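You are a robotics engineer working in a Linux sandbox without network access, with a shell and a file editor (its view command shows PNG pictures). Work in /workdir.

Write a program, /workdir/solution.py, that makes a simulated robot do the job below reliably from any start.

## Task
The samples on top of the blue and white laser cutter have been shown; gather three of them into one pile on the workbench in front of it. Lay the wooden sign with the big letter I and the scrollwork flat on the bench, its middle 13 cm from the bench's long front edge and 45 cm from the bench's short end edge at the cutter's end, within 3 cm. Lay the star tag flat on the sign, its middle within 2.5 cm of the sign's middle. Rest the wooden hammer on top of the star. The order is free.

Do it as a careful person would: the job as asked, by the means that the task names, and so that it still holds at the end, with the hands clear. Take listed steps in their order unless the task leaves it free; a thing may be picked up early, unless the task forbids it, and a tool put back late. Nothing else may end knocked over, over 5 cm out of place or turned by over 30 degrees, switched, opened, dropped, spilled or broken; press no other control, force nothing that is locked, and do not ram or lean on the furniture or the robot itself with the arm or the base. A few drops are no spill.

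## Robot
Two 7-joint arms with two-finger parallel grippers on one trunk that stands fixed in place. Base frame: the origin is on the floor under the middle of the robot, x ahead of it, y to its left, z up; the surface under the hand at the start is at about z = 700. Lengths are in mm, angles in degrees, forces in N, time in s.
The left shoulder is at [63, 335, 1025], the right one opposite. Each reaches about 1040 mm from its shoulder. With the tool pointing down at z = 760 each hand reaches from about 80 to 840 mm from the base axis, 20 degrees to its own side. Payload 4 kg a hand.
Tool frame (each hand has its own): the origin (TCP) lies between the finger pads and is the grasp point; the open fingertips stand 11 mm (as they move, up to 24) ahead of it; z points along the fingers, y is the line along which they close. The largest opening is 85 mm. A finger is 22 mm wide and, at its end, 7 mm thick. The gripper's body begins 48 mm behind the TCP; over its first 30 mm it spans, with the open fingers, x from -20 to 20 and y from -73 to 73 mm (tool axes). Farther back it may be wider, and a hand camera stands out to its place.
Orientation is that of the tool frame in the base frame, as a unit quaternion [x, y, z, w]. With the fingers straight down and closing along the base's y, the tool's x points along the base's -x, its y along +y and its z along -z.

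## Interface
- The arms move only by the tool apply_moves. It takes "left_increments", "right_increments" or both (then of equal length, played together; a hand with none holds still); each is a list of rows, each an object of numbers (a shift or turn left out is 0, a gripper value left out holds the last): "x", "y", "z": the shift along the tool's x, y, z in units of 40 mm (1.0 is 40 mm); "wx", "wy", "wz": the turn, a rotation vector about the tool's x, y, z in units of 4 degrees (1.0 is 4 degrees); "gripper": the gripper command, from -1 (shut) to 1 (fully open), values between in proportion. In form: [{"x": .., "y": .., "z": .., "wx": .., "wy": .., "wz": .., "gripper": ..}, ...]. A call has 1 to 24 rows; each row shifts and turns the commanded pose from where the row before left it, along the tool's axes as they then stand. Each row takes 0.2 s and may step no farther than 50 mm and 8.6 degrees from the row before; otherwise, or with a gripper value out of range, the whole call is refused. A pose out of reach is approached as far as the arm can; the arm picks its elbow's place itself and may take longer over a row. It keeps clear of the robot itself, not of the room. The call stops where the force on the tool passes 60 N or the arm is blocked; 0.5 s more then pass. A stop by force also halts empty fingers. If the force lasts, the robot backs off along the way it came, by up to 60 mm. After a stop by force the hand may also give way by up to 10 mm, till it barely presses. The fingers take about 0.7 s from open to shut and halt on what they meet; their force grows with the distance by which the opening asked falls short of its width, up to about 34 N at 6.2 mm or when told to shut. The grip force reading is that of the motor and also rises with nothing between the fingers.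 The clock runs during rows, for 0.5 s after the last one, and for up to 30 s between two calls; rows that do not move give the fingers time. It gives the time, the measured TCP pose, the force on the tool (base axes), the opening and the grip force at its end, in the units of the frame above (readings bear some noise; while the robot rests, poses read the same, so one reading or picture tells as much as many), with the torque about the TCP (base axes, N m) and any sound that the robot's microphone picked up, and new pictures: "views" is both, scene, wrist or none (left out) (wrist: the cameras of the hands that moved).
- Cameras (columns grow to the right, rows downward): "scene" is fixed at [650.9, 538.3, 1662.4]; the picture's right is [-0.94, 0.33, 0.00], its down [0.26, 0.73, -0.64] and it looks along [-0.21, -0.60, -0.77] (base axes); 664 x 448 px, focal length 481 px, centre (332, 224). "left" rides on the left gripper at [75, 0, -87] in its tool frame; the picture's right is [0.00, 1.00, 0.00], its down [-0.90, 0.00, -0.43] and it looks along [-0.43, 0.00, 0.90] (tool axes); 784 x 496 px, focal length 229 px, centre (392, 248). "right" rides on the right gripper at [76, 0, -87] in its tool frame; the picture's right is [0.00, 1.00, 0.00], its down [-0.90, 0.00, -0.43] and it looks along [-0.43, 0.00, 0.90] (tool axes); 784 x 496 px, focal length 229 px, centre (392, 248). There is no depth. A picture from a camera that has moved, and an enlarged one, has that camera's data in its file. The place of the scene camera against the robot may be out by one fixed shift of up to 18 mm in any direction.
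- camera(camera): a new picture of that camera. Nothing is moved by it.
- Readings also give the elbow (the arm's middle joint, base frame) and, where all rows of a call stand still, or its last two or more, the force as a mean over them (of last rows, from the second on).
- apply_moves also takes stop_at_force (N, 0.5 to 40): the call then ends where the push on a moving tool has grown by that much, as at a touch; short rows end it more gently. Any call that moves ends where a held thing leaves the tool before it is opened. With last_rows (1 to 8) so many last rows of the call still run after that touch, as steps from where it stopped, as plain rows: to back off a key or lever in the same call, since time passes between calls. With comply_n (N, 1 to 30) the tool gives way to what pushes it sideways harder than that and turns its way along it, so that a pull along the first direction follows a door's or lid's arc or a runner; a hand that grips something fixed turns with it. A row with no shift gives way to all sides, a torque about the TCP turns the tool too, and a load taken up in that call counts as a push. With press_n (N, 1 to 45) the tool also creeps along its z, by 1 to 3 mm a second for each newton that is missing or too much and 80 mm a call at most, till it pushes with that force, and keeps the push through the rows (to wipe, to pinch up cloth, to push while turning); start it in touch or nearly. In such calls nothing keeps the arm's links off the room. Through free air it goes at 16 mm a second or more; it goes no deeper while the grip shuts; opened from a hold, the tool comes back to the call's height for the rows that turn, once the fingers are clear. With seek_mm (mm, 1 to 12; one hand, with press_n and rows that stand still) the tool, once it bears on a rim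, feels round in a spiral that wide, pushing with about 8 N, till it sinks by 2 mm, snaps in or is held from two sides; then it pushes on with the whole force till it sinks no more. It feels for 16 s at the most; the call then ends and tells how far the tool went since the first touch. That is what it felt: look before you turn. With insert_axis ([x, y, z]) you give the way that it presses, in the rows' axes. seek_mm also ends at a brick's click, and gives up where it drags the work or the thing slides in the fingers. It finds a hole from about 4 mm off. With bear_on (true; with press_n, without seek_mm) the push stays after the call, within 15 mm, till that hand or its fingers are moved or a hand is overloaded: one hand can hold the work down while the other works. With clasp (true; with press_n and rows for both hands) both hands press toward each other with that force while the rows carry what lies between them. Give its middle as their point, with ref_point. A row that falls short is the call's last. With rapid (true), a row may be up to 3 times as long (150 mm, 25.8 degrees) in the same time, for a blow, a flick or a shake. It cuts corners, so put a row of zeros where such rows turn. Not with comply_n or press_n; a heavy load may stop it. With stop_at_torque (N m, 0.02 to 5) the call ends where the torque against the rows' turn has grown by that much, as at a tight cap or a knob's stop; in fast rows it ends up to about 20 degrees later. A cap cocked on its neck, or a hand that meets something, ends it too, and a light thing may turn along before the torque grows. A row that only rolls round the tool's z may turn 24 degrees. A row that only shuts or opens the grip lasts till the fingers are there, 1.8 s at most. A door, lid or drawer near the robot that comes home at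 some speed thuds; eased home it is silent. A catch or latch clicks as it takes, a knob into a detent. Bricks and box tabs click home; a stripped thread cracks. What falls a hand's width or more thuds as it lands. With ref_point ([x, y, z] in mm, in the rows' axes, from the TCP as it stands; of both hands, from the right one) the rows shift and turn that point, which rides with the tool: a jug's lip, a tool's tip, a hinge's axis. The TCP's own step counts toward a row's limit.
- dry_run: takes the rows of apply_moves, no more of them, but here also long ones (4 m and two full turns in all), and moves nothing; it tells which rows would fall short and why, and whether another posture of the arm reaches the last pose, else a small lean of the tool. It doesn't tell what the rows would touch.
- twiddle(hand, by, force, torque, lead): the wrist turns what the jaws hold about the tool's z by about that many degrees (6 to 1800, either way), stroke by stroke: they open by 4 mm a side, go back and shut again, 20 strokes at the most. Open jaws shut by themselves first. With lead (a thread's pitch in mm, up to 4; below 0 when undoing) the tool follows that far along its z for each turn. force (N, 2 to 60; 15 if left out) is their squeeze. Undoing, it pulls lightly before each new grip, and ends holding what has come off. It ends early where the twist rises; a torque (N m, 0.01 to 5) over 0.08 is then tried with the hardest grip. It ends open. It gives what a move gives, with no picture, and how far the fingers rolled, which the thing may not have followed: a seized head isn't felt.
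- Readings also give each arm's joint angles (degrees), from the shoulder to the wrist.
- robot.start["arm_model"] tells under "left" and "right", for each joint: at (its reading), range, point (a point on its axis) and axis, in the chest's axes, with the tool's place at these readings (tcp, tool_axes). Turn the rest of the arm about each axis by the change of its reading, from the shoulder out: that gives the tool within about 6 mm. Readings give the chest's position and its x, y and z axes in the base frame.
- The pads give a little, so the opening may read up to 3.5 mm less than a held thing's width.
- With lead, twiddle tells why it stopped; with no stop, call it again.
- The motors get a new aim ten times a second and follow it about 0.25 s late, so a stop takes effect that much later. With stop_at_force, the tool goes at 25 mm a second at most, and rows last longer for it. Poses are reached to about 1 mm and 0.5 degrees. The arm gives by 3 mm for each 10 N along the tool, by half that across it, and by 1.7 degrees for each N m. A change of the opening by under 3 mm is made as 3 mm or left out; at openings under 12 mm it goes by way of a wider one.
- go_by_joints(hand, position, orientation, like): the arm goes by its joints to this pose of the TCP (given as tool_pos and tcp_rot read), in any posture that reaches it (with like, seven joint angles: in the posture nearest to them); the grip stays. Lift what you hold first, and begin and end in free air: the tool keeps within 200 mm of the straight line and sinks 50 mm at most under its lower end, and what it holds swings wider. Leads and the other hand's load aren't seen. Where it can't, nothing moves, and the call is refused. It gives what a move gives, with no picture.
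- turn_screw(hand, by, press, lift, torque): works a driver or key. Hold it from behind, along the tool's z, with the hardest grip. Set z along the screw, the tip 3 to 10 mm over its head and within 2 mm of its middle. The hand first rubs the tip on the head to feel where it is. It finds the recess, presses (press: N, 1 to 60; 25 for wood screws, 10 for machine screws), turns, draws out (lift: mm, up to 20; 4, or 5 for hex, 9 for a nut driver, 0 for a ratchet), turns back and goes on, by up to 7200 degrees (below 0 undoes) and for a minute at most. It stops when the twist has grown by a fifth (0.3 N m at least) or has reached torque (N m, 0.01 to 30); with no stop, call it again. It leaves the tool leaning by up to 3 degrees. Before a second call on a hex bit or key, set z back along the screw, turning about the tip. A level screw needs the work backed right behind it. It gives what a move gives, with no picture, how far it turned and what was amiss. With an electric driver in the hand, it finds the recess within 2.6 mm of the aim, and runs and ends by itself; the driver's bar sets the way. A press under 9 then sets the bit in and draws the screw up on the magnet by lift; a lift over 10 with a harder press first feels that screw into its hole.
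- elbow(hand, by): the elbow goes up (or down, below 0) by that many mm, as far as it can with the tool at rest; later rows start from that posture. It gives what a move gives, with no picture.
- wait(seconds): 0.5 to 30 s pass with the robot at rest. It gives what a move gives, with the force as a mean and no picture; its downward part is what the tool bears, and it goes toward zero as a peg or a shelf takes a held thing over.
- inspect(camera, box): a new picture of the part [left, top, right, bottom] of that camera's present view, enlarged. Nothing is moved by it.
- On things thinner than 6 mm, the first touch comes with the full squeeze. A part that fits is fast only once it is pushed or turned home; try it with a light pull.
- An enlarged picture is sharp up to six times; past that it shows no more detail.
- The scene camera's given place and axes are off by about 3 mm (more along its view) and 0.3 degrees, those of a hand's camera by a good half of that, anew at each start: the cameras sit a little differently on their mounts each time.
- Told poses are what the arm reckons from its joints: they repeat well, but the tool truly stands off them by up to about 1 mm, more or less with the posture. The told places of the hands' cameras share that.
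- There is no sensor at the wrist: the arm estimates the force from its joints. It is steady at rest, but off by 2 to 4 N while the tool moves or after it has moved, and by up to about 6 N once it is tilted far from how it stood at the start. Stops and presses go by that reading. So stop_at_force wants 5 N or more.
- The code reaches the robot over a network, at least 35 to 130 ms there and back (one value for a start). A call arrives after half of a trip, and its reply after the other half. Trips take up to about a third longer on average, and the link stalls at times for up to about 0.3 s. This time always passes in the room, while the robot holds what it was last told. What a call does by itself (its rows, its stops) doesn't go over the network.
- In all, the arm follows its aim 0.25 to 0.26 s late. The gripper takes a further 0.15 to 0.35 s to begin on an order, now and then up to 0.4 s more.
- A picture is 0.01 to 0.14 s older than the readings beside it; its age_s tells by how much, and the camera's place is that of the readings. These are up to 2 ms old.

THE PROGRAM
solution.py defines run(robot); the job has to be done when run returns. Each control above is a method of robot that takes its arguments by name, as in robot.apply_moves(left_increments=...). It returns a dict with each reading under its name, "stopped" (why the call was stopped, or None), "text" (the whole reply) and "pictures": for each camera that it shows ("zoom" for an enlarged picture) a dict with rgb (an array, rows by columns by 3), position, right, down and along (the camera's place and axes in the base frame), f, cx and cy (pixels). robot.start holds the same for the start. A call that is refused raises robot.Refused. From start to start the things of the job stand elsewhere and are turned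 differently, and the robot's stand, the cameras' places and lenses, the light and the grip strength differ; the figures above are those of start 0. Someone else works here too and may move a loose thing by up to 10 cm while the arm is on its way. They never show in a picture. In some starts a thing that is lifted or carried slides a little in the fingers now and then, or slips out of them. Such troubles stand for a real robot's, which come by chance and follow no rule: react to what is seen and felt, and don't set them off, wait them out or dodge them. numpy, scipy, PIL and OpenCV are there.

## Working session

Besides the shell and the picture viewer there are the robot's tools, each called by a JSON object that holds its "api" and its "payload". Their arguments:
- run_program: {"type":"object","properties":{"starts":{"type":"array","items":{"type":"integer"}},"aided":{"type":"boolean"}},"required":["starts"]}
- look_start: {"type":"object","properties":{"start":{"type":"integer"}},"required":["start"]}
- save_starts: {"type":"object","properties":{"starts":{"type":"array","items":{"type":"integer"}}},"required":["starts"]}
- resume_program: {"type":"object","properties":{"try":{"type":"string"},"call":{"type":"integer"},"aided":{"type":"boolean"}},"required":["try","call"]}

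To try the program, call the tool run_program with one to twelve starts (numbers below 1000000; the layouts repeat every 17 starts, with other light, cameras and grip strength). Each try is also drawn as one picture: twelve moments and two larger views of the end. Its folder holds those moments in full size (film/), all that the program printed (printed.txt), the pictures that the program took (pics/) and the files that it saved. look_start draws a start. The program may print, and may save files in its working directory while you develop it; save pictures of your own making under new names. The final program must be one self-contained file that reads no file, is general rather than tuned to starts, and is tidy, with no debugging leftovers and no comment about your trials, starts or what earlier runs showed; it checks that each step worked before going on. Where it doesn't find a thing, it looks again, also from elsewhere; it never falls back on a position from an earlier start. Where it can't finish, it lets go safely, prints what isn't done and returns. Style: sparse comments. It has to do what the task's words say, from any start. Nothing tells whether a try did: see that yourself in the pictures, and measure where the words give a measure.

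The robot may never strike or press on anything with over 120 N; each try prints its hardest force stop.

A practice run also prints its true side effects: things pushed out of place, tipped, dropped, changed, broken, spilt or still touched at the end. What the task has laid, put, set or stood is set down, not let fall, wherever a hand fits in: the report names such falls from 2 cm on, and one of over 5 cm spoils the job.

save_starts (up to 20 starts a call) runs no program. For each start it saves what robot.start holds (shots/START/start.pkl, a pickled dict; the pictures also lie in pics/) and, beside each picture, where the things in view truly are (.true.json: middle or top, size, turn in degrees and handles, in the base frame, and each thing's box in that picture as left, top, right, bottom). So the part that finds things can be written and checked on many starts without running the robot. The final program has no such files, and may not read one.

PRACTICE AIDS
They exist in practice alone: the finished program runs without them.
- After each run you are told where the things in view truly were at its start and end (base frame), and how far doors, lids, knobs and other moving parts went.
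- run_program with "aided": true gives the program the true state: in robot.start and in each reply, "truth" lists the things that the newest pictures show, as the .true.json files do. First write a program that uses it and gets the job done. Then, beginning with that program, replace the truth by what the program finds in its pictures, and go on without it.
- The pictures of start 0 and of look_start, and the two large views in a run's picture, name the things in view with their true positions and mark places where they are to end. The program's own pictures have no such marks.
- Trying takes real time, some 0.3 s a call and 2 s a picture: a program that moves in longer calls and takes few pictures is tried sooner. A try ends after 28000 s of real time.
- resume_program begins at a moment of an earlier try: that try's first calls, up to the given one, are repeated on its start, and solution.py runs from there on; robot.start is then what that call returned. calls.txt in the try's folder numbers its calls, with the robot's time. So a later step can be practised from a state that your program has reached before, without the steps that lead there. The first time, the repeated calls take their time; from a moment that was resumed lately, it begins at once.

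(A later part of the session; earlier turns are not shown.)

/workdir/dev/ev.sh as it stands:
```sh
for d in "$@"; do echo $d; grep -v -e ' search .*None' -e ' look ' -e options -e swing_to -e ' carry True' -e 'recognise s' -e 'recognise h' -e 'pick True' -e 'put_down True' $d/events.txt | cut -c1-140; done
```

```bash
cd /workdir; grep SAG runs/021_*/events.txt; sh dev/ev.sh runs/021_start56 | head -100; wc -l dev/see.py dev/act.py dev/wrap.py
```

```text
runs/021_start22/events.txt: 24  50.8 SAG sign (57, 0.8) lean 25 roll 0 tilt 1 z 717.0 fresh True g 22.9
runs/021_start22/events.txt: 50  89.2 SAG star (np.float64(8.49467844093695), np.float64(6.171745149070967)) lean 35 roll 0 tilt 0 z 720.0 fresh True g 26.6
runs/021_start22/events.txt: 75 128.6 SAG hammer (81, 30) lean 20 roll 0 tilt 0 z 735.0 fresh True g 33.8
runs/021_start39/events.txt: 24  48.9 SAG sign (57, 0.8) lean 25 roll 0 tilt 0 z 714.0 fresh True g 30.7
runs/021_start39/events.txt: 50  87.2 SAG star (np.float64(-3.244678440936946), np.float64(9.986093421099113)) lean 35 roll 0 tilt 0 z 717.0 fresh True g 35.0
runs/021_start39/events.txt: 75 123.9 SAG hammer (-60, 0) lean 10 roll 12 tilt 11 z 726.0 fresh True g 39.3
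runs/021_start41/events.txt: 43  77.9 SAG sign (57, 0.8) lean 15 roll 0 tilt 0 z 713.0 fresh True g 34.6
runs/021_start41/events.txt: 69 118.4 SAG star (np.float64(-3.244678440936946), np.float64(9.986093421099113)) lean 35 roll 0 tilt 1 z 715.0 fresh True g 31.7
runs/021_start41/events.txt: 95 160.8 SAG hammer (-60, 0) lean 10 roll 0 tilt 4 z 720.0 fresh True g 38.5
runs/021_start44/events.txt: 24  50.7 SAG sign (57, 0.8) lean 25 roll 0 tilt 1 z 710.0 fresh True g 22.0
runs/021_start44/events.txt: 50  91.0 SAG star (np.float64(8.49467844093695), np.float64(6.171745149070967)) lean 30 roll 0 tilt 1 z 716.0 fresh True g 17.6
runs/021_start44/events.txt: 76 134.1 SAG hammer (-60, 0) lean 10 roll 0 tilt 0 z 728.0 fresh True g 28.8
runs/021_start5/events.txt: 24  50.2 SAG sign (57, 0.8) lean 25 roll 0 tilt 1 z 714.0 fresh True g 40.0
runs/021_start5/events.txt: 50  90.7 SAG star (np.float64(-3.244678440936946), np.float64(9.986093421099113)) lean 35 roll 0 tilt 0 z 716.0 fresh True g 40.8
runs/021_start5/events.txt: 75 130.6 SAG hammer (81, 30) lean 20 roll 0 tilt 0 z 731.0 fresh True g 42.3
runs/021_start56/events.txt: 24  50.8 SAG sign (57, 0.8) lean 25 roll 0 tilt 5 z 710.0 fresh True g 20.7
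runs/021_start56/events.txt: 50  89.7 SAG star (np.float64(-3.244678440936946), np.float64(9.986093421099113)) lean 35 roll 0 tilt 0 z 717.0 fresh True g 32.9
runs/021_start56/events.txt: 82 138.1 SAG hammer (-60, 0) lean 10 roll 12 tilt 7 z 723.0 fresh True g 35.4
runs/021_start56/events.txt:121 205.0 SAG hammer (-60, 0) lean 10 roll 0 tilt 3 z 729.0 fresh True g 35.1
runs/021_start56/events.txt:169 275.3 SAG star (np.float64(-10.5), np.float64(-0.0)) lean 25 roll 0 tilt 1 z 731.0 fresh True g 33.9
runs/021_start56/events.txt:251 381.5 SAG hammer (-60, 0) lean 10 roll 0 tilt 2 z 729.0 fresh True g 34.7
runs/021_start56
  8  22.3 measure_room top 952.0 goal [363.1  95.4 702. ] front 347 bare 232 mounts [array([2.3, 0.6, 1. ]), array([-2.4,  0.7,  0.1])]
  8  22.3 search hammer: hammer [746.5 252.1 968. ] yaw -104.2 f1 q 0.79/1.00 T [740.0, 255.0, 959.0] -103.0 0
  8  22.3 search hammer: hammer [746.  250.9 967.6] yaw -104.2 f1 q 0.81/1.00 T [740.0, 255.0, 959.0] -103.0 0
  8  22.3 search star: star [ 646.5 -219.6  955.1] yaw -4.9 f1 q 0.72/1.00 T [651.0, -224.0, 951.0] -90.0 0
  8  22.3 search sign: sign [720.5  49.  954.8] yaw 0.2 f1 q 0.84/1.00 T [719.0, 49.0, 951.0] -90.0 0
  8  22.3 search sign: sign [719.5  47.  954.8] yaw 0.2 f1 q 0.79/1.00 T [719.0, 49.0, 951.0] -90.0 0
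  9  22.3 plan sign left turn 0 lean 25 roll 0 pickyaw 0 placeyaw 36 target [363.1  95.4 705. ] by -155
 24  50.8 SAG sign (57, 0.8) lean 25 roll 0 tilt 5 z 710.0 fresh True g 20.7
 34  61.6 plan star left turn 288 lean 35 roll 0 pickyaw -77 placeyaw -108 target [361.   87.7 708. ] by -186
 50  89.7 SAG star (np.float64(-3.244678440936946), np.float64(9.986093421099113)) lean 35 roll 0 tilt 0 z 717.0 fresh True g 32.9
 60  99.6 plan hammer left turn 0 lean 10 roll 12 pickyaw -104 placeyaw -144 target [373.7  98.  724. ] by 207
 63 107.2 recognise None hammer
 66 111.4 search hammer: hammer [726.5 171.7 968.3] yaw -103.7 f1 q 0.78/1.00 T [719.0, 174.0, 959.0] -103.0 0
 67 111.4 plan hammer left turn 0 lean 10 roll 12 pickyaw -104 placeyaw -144 target [373.7  98.  724. ] by 207
 82 138.1 SAG hammer (-60, 0) lean 10 roll 12 tilt 7 z 723.0 fresh True g 35.4
 91 149.0 recognise None star
 97 163.3 recognise None star
100 167.6 recognise None star
103 169.6 search star: star [387.8  42.1 704.7] yaw -1.0 f1 q 0.91/1.00 T [396.0, 40.0, 704.0] -85.0 0
106 178.7 plan hammer left turn 0 lean 10 roll 0 pickyaw -145 placeyaw -96 target [ 364.1 -354.6  718. ] by 0
121 205.0 SAG hammer (-60, 0) lean 10 roll 0 tilt 3 z 729.0 fresh True g 35.1
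131 216.9 plan star left turn 72 lean 30 roll 0 pickyaw 71 placeyaw 72 target [361.2  87.2 708. ] by 0
145 239.5   STOP stopped in row 3 (left hand): the held thing left the tool; the commanded pose is now the measured one
145 239.5 carry False p [355.8  70.7 744.5] w 73.9 g 0.0 F [-0.2 -0.4 -1. ]
151 246.4 search star: star [366.4  76.3 704.8] yaw 70.1 f1 q 0.75/1.00 T [372.0, 75.0, 704.0] -86.0 0
154 254.6 plan star right turn 0 lean 25 roll 0 pickyaw 70 placeyaw 72 target [361.2  87.2 708. ] by 0
169 275.3 SAG star (np.float64(-10.5), np.float64(-0.0)) lean 25 roll 0 tilt 1 z 731.0 fresh True g 33.9
181 291.6   dry: left hand would fall short: row 3, 4 (row 3: joint 4 at its end (1 is at the shoulder); short by 104.0 mm and 12.0 degrees;
182 291.6   dry: left hand would fall short: row 3, 4 (row 3: joint 4 at its end (1 is at the shoulder); short by 99.0 mm and 12.0 degrees; 
183 291.6   dry: left hand would fall short: row 3, 4 (row 3: joint 4 at its end (1 is at the shoulder); short by 104.0 mm and 12.0 degrees;
184 291.6   dry: left hand would fall short: row 3, 4 (row 3: joint 4 at its end (1 is at the shoulder); short by 104.0 mm and 12.0 degrees;
185 291.6   dry: left hand would fall short: row 3, 4 (row 3: joint 4 at its end (1 is at the shoulder); short by 96.0 mm and 11.0 degrees; 
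186 291.6   dry: left hand would fall short: row 3, 4 (row 3: joint 4 at its end (1 is at the shoulder); short by 104.0 mm and 12.0 degrees;
187 291.6   dry: left hand would fall short: row 3, 4 (row 3: joint 4 at its end (1 is at the shoulder); short by 99.0 mm and 12.0 degrees; 
188 291.6   dry: left hand would fall short: row 3, 4 (row 3: joint 4 at its end (1 is at the shoulder); short by 104.0 mm and 12.0 degrees;
189 291.6   dry: left hand would fall short: row 3, 4 (row 3: joint 4 at its end (1 is at the shoulder); short by 104.0 mm and 12.0 degrees;
190 291.6   dry: left hand would fall short: row 3, 4 (row 3: joint 4 at its end (1 is at the shoulder); short by 104.0 mm and 12.0 degrees;
191 291.6   dry: left hand would fall short: row 3, 4 (row 3: joint 4 at its end (1 is at the shoulder); short by 92.0 mm and 10.0 degrees; 
192 291.6   dry: left hand would fall short: row 3, 4 (row 3: joint 4 at its end (1 is at the shoulder); short by 104.0 mm and 12.0 degrees;
193 291.6   dry: left hand would fall short: row 3, 4 (row 3: joint 4 at its end (1 is at the shoulder); short by 104.0 mm and 12.0 degrees;
194 291.6   dry: left hand would fall short: row 3, 4 (row 3: joint 4 at its end (1 is at the shoulder); short by 93.0 mm and 10.0 degrees; 
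195 291.6   dry: left hand would fall short: row 3, 4 (row 3: joint 4 at its end (1 is at the shoulder); short by 93.0 mm and 10.0 degrees; 
196 291.6   dry: left hand would fall short: row 3, 4 (row 3: joint 4 at its end (1 is at the shoulder); short by 152.0 mm and 16.0 degrees;
197 291.6   dry: left hand would fall short: row 3, 4 (row 3: joint 4 at its end (1 is at the shoulder); short by 151.0 mm and 16.0 degrees;
198 291.6   dry: left hand would fall short: row 3, 4 (row 3: joint 4 at its end (1 is at the shoulder); short by 152.0 mm and 16.0 degrees;
199 291.6   dry: left hand would fall short: row 3, 4 (row 3: joint 4 at its end (1 is at the shoulder); short by 152.0 mm and 17.0 degrees;
200 291.6 plan hammer right turn 0 lean 30 roll 0 pickyaw -96 placeyaw 106 target [364.5  73.3 724. ] by 0
213 317.2   STOP stopped in row 7 (right hand): the held thing left the tool; the commanded pose is now the measured one
213 317.2 carry False p [ 373.  -237.5  750.5] w 0.0 g 26.9 F [-1.7  1.   0.8]
230 345.5 search hammer: hammer [ 210.7 -323.2  718. ] yaw -90.1 f1 q 0.44/0.71 T [375.0, -338.0, 709.0] -83.0 0
230 345.5 plan None
236 360.1 search hammer: hammer [ 380.3 -337.5  718.2] yaw -83.6 f1 q 0.83/0.93 T [375.0, -338.0, 709.0] -83.0 0
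237 360.1 plan hammer left turn 0 lean 10 roll 0 pickyaw -84 placeyaw -110 target [365.5 101.8 724. ] by 0
251 381.5 SAG hammer (-60, 0) lean 10 roll 0 tilt 2 z 729.0 fresh True g 34.7
  422 dev/see.py
  675 dev/act.py
   67 dev/wrap.py
 1164 total
```

```bash
cd /workdir; cat dev/act.py
```

```text
# ---------------------------------------------------------------- hands

OPEN, HOVER = 85.0, 12.0
SHOULDERS = {"left": np.array([63.0, 335.0, 1025.0]), "right": np.array([63.0, -335.0, 1025.0])}
CAMERA_IN_TOOL = np.array([75.0, 0.0, -87.0])
UPPER_ARM, FOREARM, WRIST_TO_TCP = 421.0, 314.0, 310.0
ELBOW_UP = [-25, 25, 0, 70, 0, 85, 25]
ROBOT_FRONT, ROBOT_PLATE_TOP = 185.0, 890.0
# Balls that enclose the hand: middle in the tool frame, and radius.
HAND_HULL = np.array([(0, 45, 0, 15), (0, -45, 0, 15), (0, 50, -63, 30), (0, -50, -63, 30),
                      (75, 0, -87, 45), (0, 0, -170, 60), (0, 0, -310, 75)])


@dataclass(frozen=True)
class Pose:
    """The camera's side faces yaw; the fingers point down, by lean toward yaw and by roll to its left."""
    tcp: np.ndarray
    yaw: float
    lean: float = 0.0
    roll: float = 0.0

    @cached_property
    def axes(self):
        return Rotation.from_euler("ZYX", (self.yaw, -self.lean, 180 + self.roll), degrees=True).as_matrix()

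    @property
    def wrist(self):
        return self.tcp - WRIST_TO_TCP * self.axes[:, 2]

    @property
    def hull(self):
        return self.tcp + HAND_HULL[:, :3] @ self.axes.T

    def shifted(self, shift):
        return replace(self, tcp=self.tcp + shift)

    def raised(self, rise):
        return self.shifted(rise * UP)

    def no_lower_than(self, z):
        return self.raised(max(0.0, z - self.tcp[2]))


def tip_length(opening):
    return np.sqrt(57 ** 2 - (opening / 2 - 5.5) ** 2) - 32.3


def tip_depth(pose, opening):
    """How far below the TCP the lowest corner of the fingertips is."""
    x, y, z = np.abs(pose.axes[2])
    return 11 * x + (opening / 2 + 7) * y + tip_length(opening) * z


class Hand:
    def __init__(self, robot, side):
        self.robot, self.side, self.reply = robot, side, robot.start
        self.shoulder = SHOULDERS[side]
        self.rest = Pose(np.array([515.0, np.sign(self.shoulder[1]) * 545, 1080.0]), 0.0)
        error, quality = mount_error(robot.start["pictures"][side], self.pose.tcp, self.pose.axes)
        self.mount_error = error * (quality > 0.6)

    def reading(self, name):
        return np.asarray(self.reply[f"{self.side}_{name}"], float)

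    @property
    def pose(self):
        yaw, pitch, roll = Rotation.from_quat(self.reading("tcp_rot")).as_euler("ZYX", degrees=True)
        return Pose(self.reading("tool_pos"), yaw, -pitch, wrap(roll - 180))

    @property
    def view(self):
        return View(self.reply["pictures"][self.side], self.mount_error)

    def twist(self, pose):
        return wrap(pose.yaw - azimuth(pose.wrist - self.shoulder))

    def unwound_yaw(self, pose):
        """The yaw, counted so that the wrist never turns through its limit."""
        return azimuth(pose.wrist - self.shoulder) + self.twist(pose)

    @property
    def contorted(self):
        joints = self.reading("joint angles")
        return abs(joints[0]) > 110 or abs(joints[2]) > 60

    def is_at(self, pose, within=6):
        turn = Rotation.from_matrix(self.pose.axes.T @ pose.axes).magnitude()
        return np.linalg.norm(self.pose.tcp - pose.tcp) < within and np.degrees(turn) < 3

    def waypoints(self, path, step=35, turn=6.5):
        states = [np.array([*p.tcp, self.unwound_yaw(p), p.lean, p.roll]) for p in [self.pose, *path]]
        poses = []
        for a, b in zip(states, states[1:]):
            count = max(np.linalg.norm(b[:3] - a[:3]) / step, np.linalg.norm(b[3:] - a[3:]) / turn)
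            if count > 1e-3:
                poses += [Pose(s[:3], *s[3:]) for s in np.linspace(a, b, int(count) + 2)[1:]]
        return poses or [path[-1]]

    def rows(self, poses):
        rows = []
        for p, q in zip([self.pose, *poses], poses):
            shift = p.axes.T @ (q.tcp - p.tcp) / 40
            spin = Rotation.from_matrix(p.axes.T @ q.axes).as_rotvec(degrees=True) / 4
            rows.append(dict(zip(("x", "y", "z", "wx", "wy", "wz"), map(float, (*shift, *spin)))))
        return rows

    def play(self, rows, **options):
        self.reply = self.robot.apply_moves(**{f"{self.side}_increments": rows}, **options)
        return not self.reply["stopped"]

    def move(self, *path, step=35, turn=6.5, **options):
        """Go through the poses; False if the hand was stopped or keeps falling short."""
        poses = self.waypoints(path, step, turn)
        for first in range(0, len(poses), 24):
            part = poses[first:first + 24]
            end = part[-1]
            for _ in range(5):
                if not self.play(self.rows(part), **options):
                    return False
                if self.is_at(end):
                    break
                part = self.waypoints([end], step, turn)[:24]
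            else:
                return False
        return True

    def touch_down(self, pose):
        """Feel downward for a support; True if the hand ends at about this pose."""
        for force in (5, 7, 9):
            touched = not self.move(pose.raised(-10), step=2, stop_at_force=force)
            if not touched or self.pose.tcp[2] < pose.tcp[2] + 6:
                break
        return self.is_at(pose, 13)

    def swing_to_rest(self):
        """Go to the resting place by the joints, which leaves the elbow up."""
        orientation = Rotation.from_matrix(self.rest.axes).as_quat()
        with suppress(self.robot.Refused):
            self.reply = self.robot.go_by_joints(hand=self.side, position=self.rest.tcp.tolist(),
                                                 orientation=orientation.tolist(), like=ELBOW_UP)

    def can_follow(self, path):
        rows = self.rows(self.waypoints(path, 400, 50))
        try:
            reply = self.robot.dry_run(**{f"{self.side}_increments": rows[:24]})
        except self.robot.Refused:
            return False
        return "fall short" not in reply["text"]

    def set_jaws(self, opening):
        self.play([{"gripper": opening / OPEN * 2 - 1}])

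    def holds(self, grip):
        return abs(self.reading("gripper_width") - grip.width) < grip.leeway and self.reading("grasp_force") > 3

    def photograph(self, pose):
        """Settle on the pose and take a picture there."""
        self.play(self.rows(self.waypoints([pose])[:1]) + [{}], views="wrist")
        return self.view


# ---------------------------------------------------------------- grips

@dataclass(frozen=True)
class Grip:
    point: tuple    # middle of the fingertips on the thing
    turn: float     # the hand's yaw against the thing's
    width: float
    leeway: float
    opening: float
    squeeze: float  # the opening asked for when holding
    rise: float     # from touching the ground to where the jaws close
    leans: tuple    # the best first
    rolls: tuple = (0,)
    cost: float = 0.0


ROLLS = (0, 6, -6, 12, -12)
GRIPS = {
    # Beside the long stem of the I, between the scrolls and the serif.
    SIGN: [Grip((57, 0.8), 0, 27, 5, 40, 20, -2, (15, 20, 25, 30, 35, 40, 45)),
           Grip((41.5, 0.8), 180, 27, 5, 40, 20, -2, (20, 25, 30), cost=2),
           Grip((57, 0.8), 180, 27, 5, 40, 20, -2, (-10, -15), cost=3)],
    # Across the two notches behind a tip.
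    STAR: [Grip(tuple(-10.5 * heading(turn)[:2]), turn, 80.5, 3.5, OPEN, 74, -2, (30, 25, 35))
           for turn in range(0, 360, 72)],
    # The handle at the balance point, or else its end or the head.
    HAMMER: [Grip((25, 0), turn, 23, 5, 50, 0, 5, (0, 10, 20, 30), ROLLS) for turn in (0, 180)]
    + [Grip((-60, 0), 0, 23, 5, 50, 0, 5, (10, 20, 30, 40), ROLLS, cost=6)]
    + [Grip((81, 30), turn, 23, 6, 50, 0, 5, (10, 20, 30, 40), cost=5) for turn in (90, 270)],
}


def grasp_pose(seen, grip, lean, roll=0.0):
    """Where the open fingertips touch the ground beside the thing."""
    pose = Pose(seen.place_of((*grip.point, 0)), azimuth(seen.axes @ heading(grip.turn)), lean, roll)
    tcp = pose.tcp - tip_length(grip.width) * pose.axes[:, 2]
    ground = pose.tcp[2] - seen.shape.thickness
    return replace(pose, tcp=at_height(tcp, ground + tip_depth(pose, grip.opening)))


def footing_cost(seen, grip):
    """Fingertips must not come down on a red control, and had better not on another sample."""
    forward = seen.axes @ heading(grip.turn)
    tips = [seen.place_of((*grip.point, 0)) - 9 * forward + side * (grip.opening / 2 + 5) * np.cross(UP, forward)
            for side in (1, -1)]
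    grid = plane_grid(np.min(tips, axis=0) - 35, np.max(tips, axis=0) + 35, seen.middle[2], 2.5)
    distance = np.min([np.linalg.norm(grid - tip, axis=2) for tip in tips], axis=0)
    colours, beside = seen.view.colours(grid), seen.view.shows(grid) & (seen.gap_to(grid) > 3)
    red, green, blue = np.moveaxis(colours, 2, 0)
    control = beside & (red > 100) & (red > 2.2 * green) & (green < 1.5 * blue + 10)
    nearness = 1 - distance[control].min(initial=35) / 35
    return 20 * nearness ** 2 + 4 * (beside & like(colours, seen.colour))[distance < 6].mean()


def free_side(seen):
    """The direction away from the samples that lie against this one."""
    grid = plane_grid(seen.middle - 120, seen.middle + 120, seen.middle[2], 3.0)
    gap, offset = seen.gap_to(grid), grid - seen.middle
    crowd = like(seen.view.colours(grid), seen.colour) & seen.view.shows(grid) & (gap > 5) & (gap < 25)
    push = -(offset[crowd] / (np.linalg.norm(offset[crowd], axis=1) * gap[crowd])[:, None]).sum(0)
    return push / max(np.linalg.norm(push), 1.0)


@dataclass
class Plan:
    hand: Hand
    grip: Grip
    lean: float
    roll: float
    target: Sighting
    beside: np.ndarray  # from the target to where the thing is brought down

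    def pick_pose(self, seen):
        return grasp_pose(seen, self.grip, self.lean, self.roll)

    def check_pose(self, seen):
        """Just over the grasp, set back so that the camera sees half of the thing."""
        pose = self.pick_pose(seen)
        forward = heading(pose.yaw)
        pose = pose.shifted(-forward * max(0.0, (pose.tcp - seen.middle) @ forward + 20))
        return pose.raised(28 + seen.shape.thickness)

    @property
    def place_pose(self):
        return grasp_pose(self.target, self.grip, self.lean).raised(self.grip.rise + 2)


# ---------------------------------------------------------------- the job

class Job:
    MAX_STEPS = 30
    FOUND, RECOGNISED = 0.42, 0.35

    def __init__(self, robot):
        self.hands = [Hand(robot, side) for side in SHOULDERS]
        self.active = self.hands[0]
        self.bench, self.top = None, NOMINAL_BENCH_Z + CUTTER_HEIGHT
        self.known, self.lost_at, self.set_down = {}, {}, set()
        self.misses, self.stops = Counter(), 0

    # -- getting about

    @property
    def bench_z(self):
        return self.top - CUTTER_HEIGHT

    def over_cutter(self, point):
        return self.bench.coordinates(point)[0] > self.bench.cutter_front

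    def ground_under(self, point):
        return at_height(point, self.top if self.over_cutter(point) else self.bench_z)

    def in_lane(self, pose):
        """Whether the hand is down between the robot and the cutter."""
        return pose.tcp[2] < self.top + 40 and not self.over_cutter(pose.tcp)

    def room(self, pose):
        """The gap between the hand and the cutter or the robot's stand."""
        balls = pose.hull
        to_cutter = np.maximum(self.bench.cutter_front - self.bench.coordinates(balls)[0], balls[:, 2] - self.top)
        to_robot = np.maximum(balls[:, 0] - ROBOT_FRONT, balls[:, 2] - ROBOT_PLATE_TOP)
        return (np.minimum(to_cutter, to_robot) - HAND_HULL[:, 3]).min()

    def strain(self, hand, pose):
        """How awkward a pose is for an arm; infinite if it is out of reach or too near an obstacle."""
        arm = pose.wrist - hand.shoulder
        reach, twist = np.linalg.norm(arm), abs(hand.twist(pose))
        room = self.room(pose) if pose.tcp[2] < self.top + 40 else np.inf
        if not 290 < reach < 722 or twist > 150 or room < 0:
            return np.inf
        # With the upper arm near upright, the arm tends to swing round into a contorted posture.
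        upright = max(0, FOREARM + 80 - np.linalg.norm(arm - UPPER_ARM * UP))
        return (max(0, reach - 680) / 15 + max(0, 370 - reach) / 20 + upright / 20 + (twist / 120) ** 2
                + max(0, 40 - room) / 20)

    def lane_mouth(self, pose, load=None):
        """The pose over the lane, as far out from the robot as the hand and its load can pass the cutter."""
        depth = (self.bench.coordinates(pose.hull)[0] + HAND_HULL[:, 3]).max()
        if load:
            depth = max(depth, self.bench.coordinates(load.middle)[0] + load.shape.radius)
        return pose.shifted((self.bench.cutter_front - 30 - depth) * self.bench.inward)

    def route(self, hand, pose):
        """The way of an empty hand."""
        ends = hand.pose, pose
        if all(map(self.in_lane, ends)):
            level = max(self.bench_z + 90, *(end.tcp[2] for end in ends))
            direct = [*(end.no_lower_than(level) for end in ends), pose]
            if min(map(self.room, hand.waypoints(direct))) > 5:
                return direct
        above = [self.lane_mouth(replace(end, lean=0.0, roll=0.0)) if self.in_lane(end) else end for end in ends]
        return [*(end.no_lower_than(self.top + 70) for end in above), pose]

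    def travel(self, hand, pose):
        arrived = hand.move(*self.route(hand, pose))
        if hand.reply["stopped"]:
            self.stops += 1
            if self.stops > 2:
                raise Unfinished(f"the {hand.side} arm keeps being stopped: {hand.reply['stopped']}")
        return arrived

    def park(self, hand):
        if hand.is_at(hand.rest) and not hand.contorted:
            return
        if not self.travel(hand, hand.rest) and hand.pose.tcp[2] < self.top + 60:
            raise Unfinished(f"the {hand.side} arm cannot be withdrawn")
        hand.swing_to_rest()

    def choose(self, options):
        """A cheap one of (cost, hand, path, result) that the arm can follow, with the other arm parked."""
        options = [option for option in options if np.isfinite(option[0])]
        options.sort(key=lambda option: option[0] + 1.5 * (option[1] is not self.active))
        for hand in dict.fromkeys(option[1] for option in options):
            for other in self.hands:
                if other is not hand or other.contorted:
                    self.park(other)
            self.active = hand
            own = [option for option in options if option[1] is hand]
            for rank in np.unique(np.geomspace(1, len(own), 20).round().astype(int)):
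                _, _, path, result = own[rank - 1]
                if hand.can_follow(path()):
                    return result
        return None

    # -- looking

    def look(self, spot, distance=250, unlike=None):
        """A picture of the spot from above, if any arm gets there; from another side than the view unlike."""
        options = []
        for hand, yaw, lean in product(self.hands, range(-120, 121, 15), (10, 20, 30, 40)):
< truncated lines 354-379 >
...self.bench.along, 320) for shift in (-130, 130)]
        if None in pair:
            raise Unfinished("the cutter's top cannot be looked at")
        self.top = surface_height(*pair, middle - (130, 250, 0), middle + (130, 250, 0),
                                  self.top + np.arange(-60, 61, 5)) - 4
        self.bench = self.bench_from(views) or self.bench
        return pair

    def bench_from(self, views):
        found = [bench for bench in (measure_bench(view, self.bench_z) for view in views) if bench]
        if found and apart(found[0].corner, found[-1].corner) < 25:
            return replace(found[0], corner=np.mean([bench.corner for bench in found], axis=0),
                           bare_depth=np.mean([bench.bare_depth for bench in found]))
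        return found[0] if found else None

    def covers(self, shape):
        return [self.known[later] for later in PILE[PILE.index(shape) + 1:] if later in self.known]

    def search(self, view, shape):
        """The thing, wherever the picture shows most of it on the cutter or on the bench."""
        found = []
        for level, reach in (self.top, (220, 350)), (self.bench_z, (200, 350)):
            on_top = level == self.top
            depth = self.bench.cutter_front + 180 if on_top else self.bench.cutter_front / 2
            centre = self.bench.point(depth, self.bench.coordinates(view.eye)[1])
            if view.eye[2] > level + 120:
                found.append(detect(view, shape, centre, level, reach, self.covers(shape)))
        found = [seen for seen in found if seen.quality > self.FOUND and seen.shown > 0.7]
        return max(found, key=lambda seen: seen.quality * seen.shown, default=None)

    def recognise(self, view, expected):
        """The thing, if the picture shows it at or near where it is expected."""
        shape, covers = expected.shape, self.covers(expected.shape)
        same = refine(view, refine(view, expected, covers), covers)
        near = detect(view, shape, expected.middle, expected.base, 30, covers)
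        seen = near if near.quality * near.shown > same.quality * same.shown + 0.05 else same
        return seen if seen.quality > self.RECOGNISED and seen.shown > 0.45 else None

    def forget(self, shape, place):
        self.known.pop(shape, None)
        self.set_down.discard(shape)
        self.lost_at[shape] = place

    def find(self, shape):
        """Look where the thing last was, then over the cutter's top and the bench, then from other sides."""
        front = self.bench.cutter_front
        spots = [self.ground_under(self.bench.point(depth, FROM_END_EDGE + shift))
                 for depth in (front + 150, front + 270, front / 2) for shift in (0, -250, 250)]
        if shape in self.lost_at:
            last = self.ground_under(self.lost_at.pop(shape))
            spots = [last] + sorted(spots, key=lambda spot: apart(spot, last))
        views = {}
        for distance, (index, spot) in product((260, 330), enumerate(spots)):
            view = views[index] = self.look(spot, distance, views.get(index))
            seen = view and self.search(view, shape)
            if seen:
                self.known[shape] = seen
                return

    def review(self, spot):
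        """Look again at the things near a spot on the bench; those not seen there count as lost."""
        pending = [shape for shape in reversed(PILE)
                   if shape in self.known and apart(self.known[shape].middle, spot) < 120]
        view = None
        for _ in range(3):
            view = pending and self.look(at_height(spot, self.bench_z), 230, view)
            for shape in list(pending) if view else ():
                seen = self.recognise(view, self.known[shape])
                if seen:
                    self.known[shape] = seen
                    pending.remove(shape)
        for shape in pending:
            self.forget(shape, self.known[shape].middle)

    # -- what goes where

    @property
    def goal(self):
        return at_height(self.bench.point(FROM_FRONT_EDGE, FROM_END_EDGE), self.bench_z)

    def in_place(self, shape):
        """Whether the thing and those under it were set down and seen where they belong."""
        pile = PILE[:PILE.index(shape) + 1]
        if not all(part in self.known and part in self.set_down for part in pile):
            return False
        seen = self.known[shape]
        if shape is SIGN:
            return apart(seen.middle, self.goal) < 17
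        if shape is STAR:
            return self.in_place(SIGN) and apart(seen.middle, self.known[SIGN].middle) < 12
        return self.in_place(STAR) and apart(seen.place_of((22, 0, 0)), self.known[STAR].middle) < 25

    def targets(self, shape, aside):
        """The poses in which the thing may be set down, each with a cost."""
        def lying(place, yaw, anchor=(0, 0, 0)):
            axes = about_z(yaw) * (1, np.sign(np.linalg.det(self.known[shape].axes)), 1)
            return Sighting(shape, place + shape.thickness * UP - axes @ anchor, axes)

        def overhang(target):
            depth = self.bench.coordinates(target.place_of(shape.rim))[0]
            return max(0.0, depth.max() + 10 - self.bench.bare_depth)

        yaws = range(0, 360, 12)
        if aside:
            spots = [self.goal + shift * self.bench.along for shift in (230, -230, 340, 450)]
            others = [seen for seen in self.known.values() if seen.shape is not shape]
            return [(lying(spot, yaw), overhang(lying(spot, yaw)) / 5) for spot in spots for yaw in yaws
                    if all(apart(spot, seen.middle) > shape.radius + seen.shape.radius for seen in others)]
        if shape is SIGN:
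            overhangs = [min(overhang(lying(self.goal, yaw)), 10) for yaw in yaws]
            return [(lying(self.goal - over * self.bench.inward, yaw), over / 5) for yaw, over in zip(yaws, overhangs)]
        if shape is STAR:
            return [(lying(at_height(self.known[SIGN].middle, self.bench_z + 3), yaw), 0.0) for yaw in yaws]
        star = self.known[STAR]
        return [(lying(at_height(star.middle, self.bench_z + 6), star.yaw + turn, (15, 0, 0)),
                 abs(wrap(turn - 36, 72)) / 12) for turn in yaws]

    def blocker(self, shape):
        """The uppermost later thing that lies on this one or on the pile's place."""
        mine = self.known[shape]
        for seen in reversed(self.covers(shape)):
            on_it = mine.gap_to(seen.place_of(seen.shape.rim)).min() < 2 and seen.middle[2] > mine.middle[2] - 20
            if not self.over_cutter(seen.middle) and (
                    on_it or apart(seen.middle, self.goal) < seen.shape.radius + SIGN.radius + 10):
                return seen.shape
        return None

    # -- moving a thing

    def descents(self, seen):
        """Where to bring a thing down, each with a cost: beside the pile, so that a slip cannot land on it."""
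        if not self.over_cutter(seen.middle):
            return [(np.zeros(3), 0.0)]
        side = np.copysign(1, self.bench.coordinates(seen.middle)[1] - FROM_END_EDGE)
        clear = seen.shape.radius + (50 if seen.shape is SIGN else SIGN.radius)
        return [(side * share * clear * self.bench.along, cost) for share, cost in ((1, 0.0), (0.65, 2.0), (0, 8.0))]

    def carry_route(self, seen, plan):
        """From the grasp to just over the target, clear of the robot and the cutter and low over the bench."""
        def mid_lane(pose, middle):
            cutter = self.bench.point(self.bench.cutter_front, FROM_END_EDGE)[0]
            x = np.clip(middle[0], ROBOT_FRONT + seen.shape.radius + 45, cutter - seen.shape.radius - 30)
            return pose.shifted((x - middle[0], 0, 0))

        tops = [other.middle[2] for other in self.known.values()
                if other.shape is not seen.shape and not self.over_cutter(other.middle)]
        start, end = plan.pick_pose(seen), plan.place_pose
        low = end.raised(HOVER + max([plan.target.base, *tops]) - plan.target.base)
        if self.over_cutter(seen.middle):
            lifted = start.raised(50)
            via = self.lane_mouth(end, plan.target).shifted(plan.beside).no_lower_than(lifted.tcp[2])
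        else:
            lifted = start.raised(plan.grip.rise + HOVER + 2).no_lower_than(low.tcp[2])
            via = mid_lane(lifted, seen.middle)
        return [lifted, via, mid_lane(low, plan.target.middle).shifted(plan.beside), low]

    def plan(self, seen, targets):
        def end_cost(hand, pose, beside):
            return (self.strain(hand, pose) + self.strain(hand, pose.shifted(beside))) / 2

        options = []
        for hand, grip in product(self.hands, GRIPS[seen.shape]):
            fixed = grip.cost + footing_cost(seen, grip) + self.misses[hand, grip]
            for rank, lean in enumerate(grip.leans):
                ends = [(cost + extra + end_cost(hand, grasp_pose(target, grip, lean), beside), target, beside)
                        for (target, cost), (beside, extra) in product(targets, self.descents(seen))]
                for roll in grip.rolls:
                    pick = grasp_pose(seen, grip, lean, roll)
                    start = fixed + 0.6 * rank + abs(roll) / 4 + self.strain(hand, pick.raised(35))
                    for end, target, beside in ends if np.isfinite(start) else ():
                        plan = Plan(hand, grip, lean, roll, target, beside)
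                        cost = start + end + abs(wrap(target.yaw - seen.yaw)) / 200
                        options.append((cost, hand, lambda plan=plan: self.whole_route(seen, plan), plan))
        return self.choose(options)

    def whole_route(self, seen, plan):
        return [*self.route(plan.hand, plan.check_pose(seen)), plan.pick_pose(seen),
                *self.carry_route(seen, plan), plan.place_pose]

    def pick(self, plan, seen):
        """Feel for the ground beside the thing and close the jaws; True if they hold it."""
        hand, grip, pose = plan.hand, plan.grip, plan.pick_pose(seen)
        hand.set_jaws(grip.opening)
        if not hand.move(pose.raised(22 + seen.shape.thickness)):
            return False
        if hand.move(pose.raised(12), stop_at_force=8):
            hand.move(pose.raised(12))
        if not hand.touch_down(pose):
            return False
        hand.move(hand.pose.raised(grip.rise))
        hand.set_jaws(grip.squeeze)
        return hand.holds(grip)

    def carry(self, plan, seen, away):
        """Slide the thing free and take it over its target; False if it did not get there."""
        hand = plan.hand
        freed = hand.pose.shifted(6 * away + UP * max(1, 1 - plan.grip.rise))
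        lifted, *onward = self.carry_route(seen, plan)
        return (hand.move(freed, step=4) and hand.move(lifted.shifted(6 * away), step=10) and hand.holds(plan.grip)
                and hand.move(*onward, step=28) and hand.holds(plan.grip))

    def put_down(self, plan):
        """Lower the thing; True if it has come to rest on its target."""
        hand, pose = plan.hand, plan.place_pose
        hand.move(pose.raised(HOVER))
        if not hand.touch_down(pose):
            return False
        hand.move(hand.pose.raised(0.8))
        return True

    def let_go(self, hand, grip):
        hand.set_jaws(grip.opening)
        hand.move(hand.pose.raised(30), step=15)
        hand.set_jaws(OPEN)

    def transfer(self, shape, aside):
        """One attempt at moving a thing; what came of it is left in known and set_down."""
        earlier = self.known[shape]
        plan = self.plan(earlier, self.targets(shape, aside))
        if plan is None:
            self.misses[shape] += 1
            if self.misses[shape] > 2:
                raise Unfinished(f"no arm can take the {shape.name} where it lies")
            self.park(self.active)
            self.forget(shape, earlier.middle)
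            return
        hand, pose = plan.hand, plan.check_pose(earlier)
        if not self.travel(hand, pose.raised(30)):
            self.misses[hand, plan.grip] += 1
            self.park(hand)
            return
        seen = hand.move(pose, stop_at_force=12) and self.recognise(hand.photograph(pose), earlier)
        if not seen or apart(seen.middle, earlier.middle) > 15 or abs(wrap(seen.yaw - earlier.yaw, shape.period)) > 12:
            self.forget(shape, earlier.middle)
            return
        turn = seen.yaw - earlier.yaw
        seen = replace(seen, axes=about_z(wrap(turn, shape.period) - turn) @ seen.axes)
        self.set_down.discard(shape)
        if not self.pick(plan, seen):
            self.misses[hand, plan.grip] += 1
            self.let_go(hand, plan.grip)
            self.forget(shape, seen.middle)
            return
        placed = self.carry(plan, seen, free_side(earlier)) and self.put_down(plan)
        if placed:
            self.known[shape] = plan.target
            self.set_down.add(shape)
        else:
            self.forget(shape, hand.pose.tcp)
            if hand.holds(plan.grip):
                self.lower_and_release(hand)
        self.let_go(hand, plan.grip)
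        if placed:
            self.review(plan.target.middle)

    def lower_and_release(self, hand):
        """Set whatever the hand holds down where it is."""
        pose = hand.pose
        if hand.reading("gripper_width") < OPEN - 2 and hand.reading("grasp_force") > 3:
            hand.move(replace(pose, tcp=at_height(pose.tcp, self.bench_z)), step=5, stop_at_force=6)
        hand.set_jaws(min(OPEN, float(hand.reading("gripper_width")) + 15))

    def work(self):
        views = self.measure_room()
        for shape in reversed(PILE):
            found = [seen for seen in (self.search(view, shape) for view in views) if seen]
            if found:
                self.known[shape] = max(found, key=lambda seen: seen.quality * seen.shown)
        for _ in range(self.MAX_STEPS):
            shape = next((shape for shape in PILE if not self.in_place(shape)), None)
            if shape is None:
                return
            for part in reversed(PILE):
                if part in self.lost_at or (part is shape and part not in self.known):
                    self.find(part)
            if shape not in self.known:
                raise Unfinished(f"the {shape.name} was not found")
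            blocker = self.blocker(shape)
            self.transfer(blocker or shape, aside=blocker is not None)
        raise Unfinished("too many attempts")

    def withdraw(self):
        for hand in self.hands:
            if hand.reading("gripper_width") < OPEN - 2:
                self.lower_and_release(hand)
            self.park(hand)


def run(robot):
    job = Job(robot)
    for stage in (job.work, job.withdraw):
        try:
            stage()
        except (Unfinished, robot.Refused) as reason:
            print(f"Stopped: {reason}")
    missing = [shape.name for shape in PILE if not job.in_place(shape)]
    print(f"Not done: {', '.join(missing)} not in place." if missing else "The pile is complete.")
```

```bash
cd /workdir; sed -n 350,385p dev/act.py; cat dev/wrap.py; cat dev/mk.sh
```

```text
    def look(self, spot, distance=250, unlike=None):
        """A picture of the spot from above, if any arm gets there; from another side than the view unlike."""
        options = []
        for hand, yaw, lean in product(self.hands, range(-120, 121, 15), (10, 20, 30, 40)):
            pose = Pose(spot, yaw, lean)
            pose = pose.shifted(-pose.axes @ (CAMERA_IN_TOOL + (0, 0, distance)))
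            cost = self.strain(hand, pose) + lean / 20 + abs(wrap(yaw - hand.pose.yaw)) / 90
            if unlike is not None:
                cost += 5 * max(0.0, unlike.axes[:, 0] @ pose.axes[:, 1] - 0.4)
            if pose.tcp[2] > self.ground_under(pose.tcp)[2] + 60:
                options.append((cost, hand, lambda hand=hand, pose=pose: self.route(hand, pose), pose))
        pose = self.choose(options)
        return self.active.photograph(pose) if pose and self.travel(self.active, pose) else None

    def measure_room(self):
        """Find the bench's edges and the cutter's height; gives the pictures taken of the cutter's top."""
        views = [hand.view for hand in self.hands]
        for hand in reversed(self.hands):
            hand.swing_to_rest()
        for x, y, yaw in (400, 300, 0), (420, 150, -90), (400, 350, 90), (450, 450, -45):
            if not self.bench_from(views):
                pose = Pose(np.array([x, y, 1200.0]), yaw, 10)
                self.park(self.hands[1])
                self.travel(self.hands[0], pose)
                views = [self.hands[0].photograph(pose)]
        self.bench = self.bench_from(views)
        if self.bench is None:
            raise Unfinished("the bench's edges were not found")
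        middle = at_height(self.bench.point(self.bench.cutter_front + 160, FROM_END_EDGE), self.top)
        pair = [self.look(middle + shift * self.bench.along, 320) for shift in (-130, 130)]
        if None in pair:
            raise Unfinished("the cutter's top cannot be looked at")
        self.top = surface_height(*pair, middle - (130, 250, 0), middle + (130, 250, 0),
                                  self.top + np.arange(-60, 61, 5)) - 4
        self.bench = self.bench_from(views) or self.bench
        return pair


# ================================================================ practice logging (not part of the program)
import json as _json, traceback as _tb
_S = dict(n=0, truth={}, t=0, log=[])
class _Proxy:
    def __init__(s, r):
        s._r = r; s.start = r.start; s.Refused = r.Refused; s._note('start', {}, r.start)
    def _note(s, name, k, rep):
        tr = rep.get('truth')
        if tr:
            for t in (tr['things'] if isinstance(tr, dict) else tr):
                for key in ('sign', 'star', 'hammer'):
                    if t['name'] in ('monogram sign', 'star tag', 'wooden hammer') and key in t['name']: _S['truth'][key] = (t['centre'], t['yaw'], t['tilt'], _S['n'])
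        _S['t'] = rep.get('t', _S['t'])
        if rep.get('pictures'): _S['log'].append(dict(n=_S['n'], cams=list(rep['pictures']), truth=dict(_S['truth'])))
        if name in ('apply_moves','go_by_joints','elbow'):
            h = 'left' if 'left_increments' in k or k.get('hand') == 'left' else 'right'
            _S.setdefault('tr', []).append('%d %.1f %s p%s q%s w%.1f g%.1f F%s %s' % (_S['n'], rep['t'], h[0], rep[h+'_tool_pos'], np.round(rep[h+'_joint angles']).astype(int), rep[h+'_gripper_width'], rep[h+'_grasp_force'], rep[h+'_wrist_force'], (rep['stopped'] or '')[:90]))
        if rep.get('stopped') and 'stop_at_force' not in k: _p('  STOP', rep['stopped'][:150])
        if name == 'dry_run' and 'fall short' in rep['text']: _p('  dry:', rep['text'][:160].replace('\n', ' '))
    def __getattr__(s, name):
        f = getattr(s._r, name)
        def g(**k):
            _S['n'] += 1
            try: rep = f(**k)
            except s.Refused as e:
                _p('  REFUSED', name, str(e)[:200]); raise
            s._note(name, k, rep); return rep
        return g
_OUT = []
def _p(*a): _OUT.append(' '.join(map(str, ('%3d %5.1f' % (_S['n'], _S['t']), *a))))
def _d(s):
    if not s: return 'None'
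    o = '%s %s yaw %.1f f%d q %.2f/%.2f' % (s.shape.name, s.middle.round(1), s.yaw, np.sign(np.linalg.det(s.axes)), s.quality, s.shown)
    t = _S['truth'].get(s.shape.name)
    return o + (' T %s %s %s' % t[:3] if t and t[3] == _S['n'] else '')
def _hs(h): return 'p %s w %.1f g %.1f F %s' % (h.pose.tcp.round(1), h.reading('gripper_width'), h.reading('grasp_force'), h.reading('wrist_force'))
_ORIG = {}
def _hook(cls, name, show):
    f = _ORIG[name] = getattr(cls, name)
    def g(*a, **k):
        r = f(*a, **k); _p(name, show(r, *a, **k)); return r
    setattr(cls, name, g)
_hook(Job, 'measure_room', lambda r, j: 'top %.1f goal %s front %.0f bare %.0f mounts %s' % (j.top, j.goal.round(1), j.bench.cutter_front, j.bench.bare_depth, [h.mount_error.round(1) for h in j.hands]))
_hook(Job, 'look', lambda r, j, spot, *a, **k: '%s %s yaw %.0f lean %.0f' % (spot.round(), j.active.side, j.active.pose.yaw, j.active.pose.lean))
_hook(Job, 'search', lambda r, j, v, s: s.name + ': ' + _d(r))
_hook(Job, 'recognise', lambda r, j, v, e: _d(r) + (' d %s' % (r.middle - e.middle).round(1) if r else ' ' + e.shape.name))
_hook(Job, 'plan', lambda r, j, s, t: r and '%s %s turn %d lean %d roll %d pickyaw %.0f placeyaw %.0f target %s by %.0f' % (s.shape.name, r.hand.side, r.grip.turn, r.lean, r.roll, r.pick_pose(s).yaw, r.place_pose.yaw, r.target.middle.round(1), r.beside[1]))
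_hook(Job, 'pick', lambda r, j, p, s: '%s %s off %s' % (r, _hs(p.hand), (p.hand.pose.tcp - p.pick_pose(s).tcp).round(1)))
_hook(Job, 'carry', lambda r, j, p, *a: '%s %s' % (r, _hs(p.hand)))
_hook(Job, 'put_down', lambda r, j, p: '%s %s off %s' % (r, _hs(p.hand), (p.hand.pose.tcp - p.place_pose.tcp).round(1)))
_hook(Hand, 'swing_to_rest', lambda r, h: '%s q %s' % (h.side, h.reading('joint angles').round()))
np.set_printoptions(suppress=True)
_choose = Job.choose
def _ch(j, options):
    best = {}
    for o in options:
        if o[0] < best.get(o[1].side, (1e9,))[0]: best[o[1].side] = o
    _p('  options', [(k, round(float(o[0]), 1), (o[3].grip.turn, o[3].lean) if isinstance(o[3], Plan) else (o[3].yaw, o[3].lean)) for k, o in best.items()])
    return _choose(j, options)
Job.choose = _ch
_run = run
def run(robot):
    try: _run(_Proxy(robot))
    except Exception: print('CRASH', _tb.format_exc()[-500:])
    _json.dump(_S['log'], open('log.json', 'w')); open('events.txt', 'w').write('\n'.join(_OUT) + '\n'); open('trace.txt', 'w').write('\n'.join(_S.get('tr', [])))
cd /workdir; cat dev/see.py dev/act.py dev/wrap.py > solution.py; python3 -c "import solution" && rm -rf __pycache__
```

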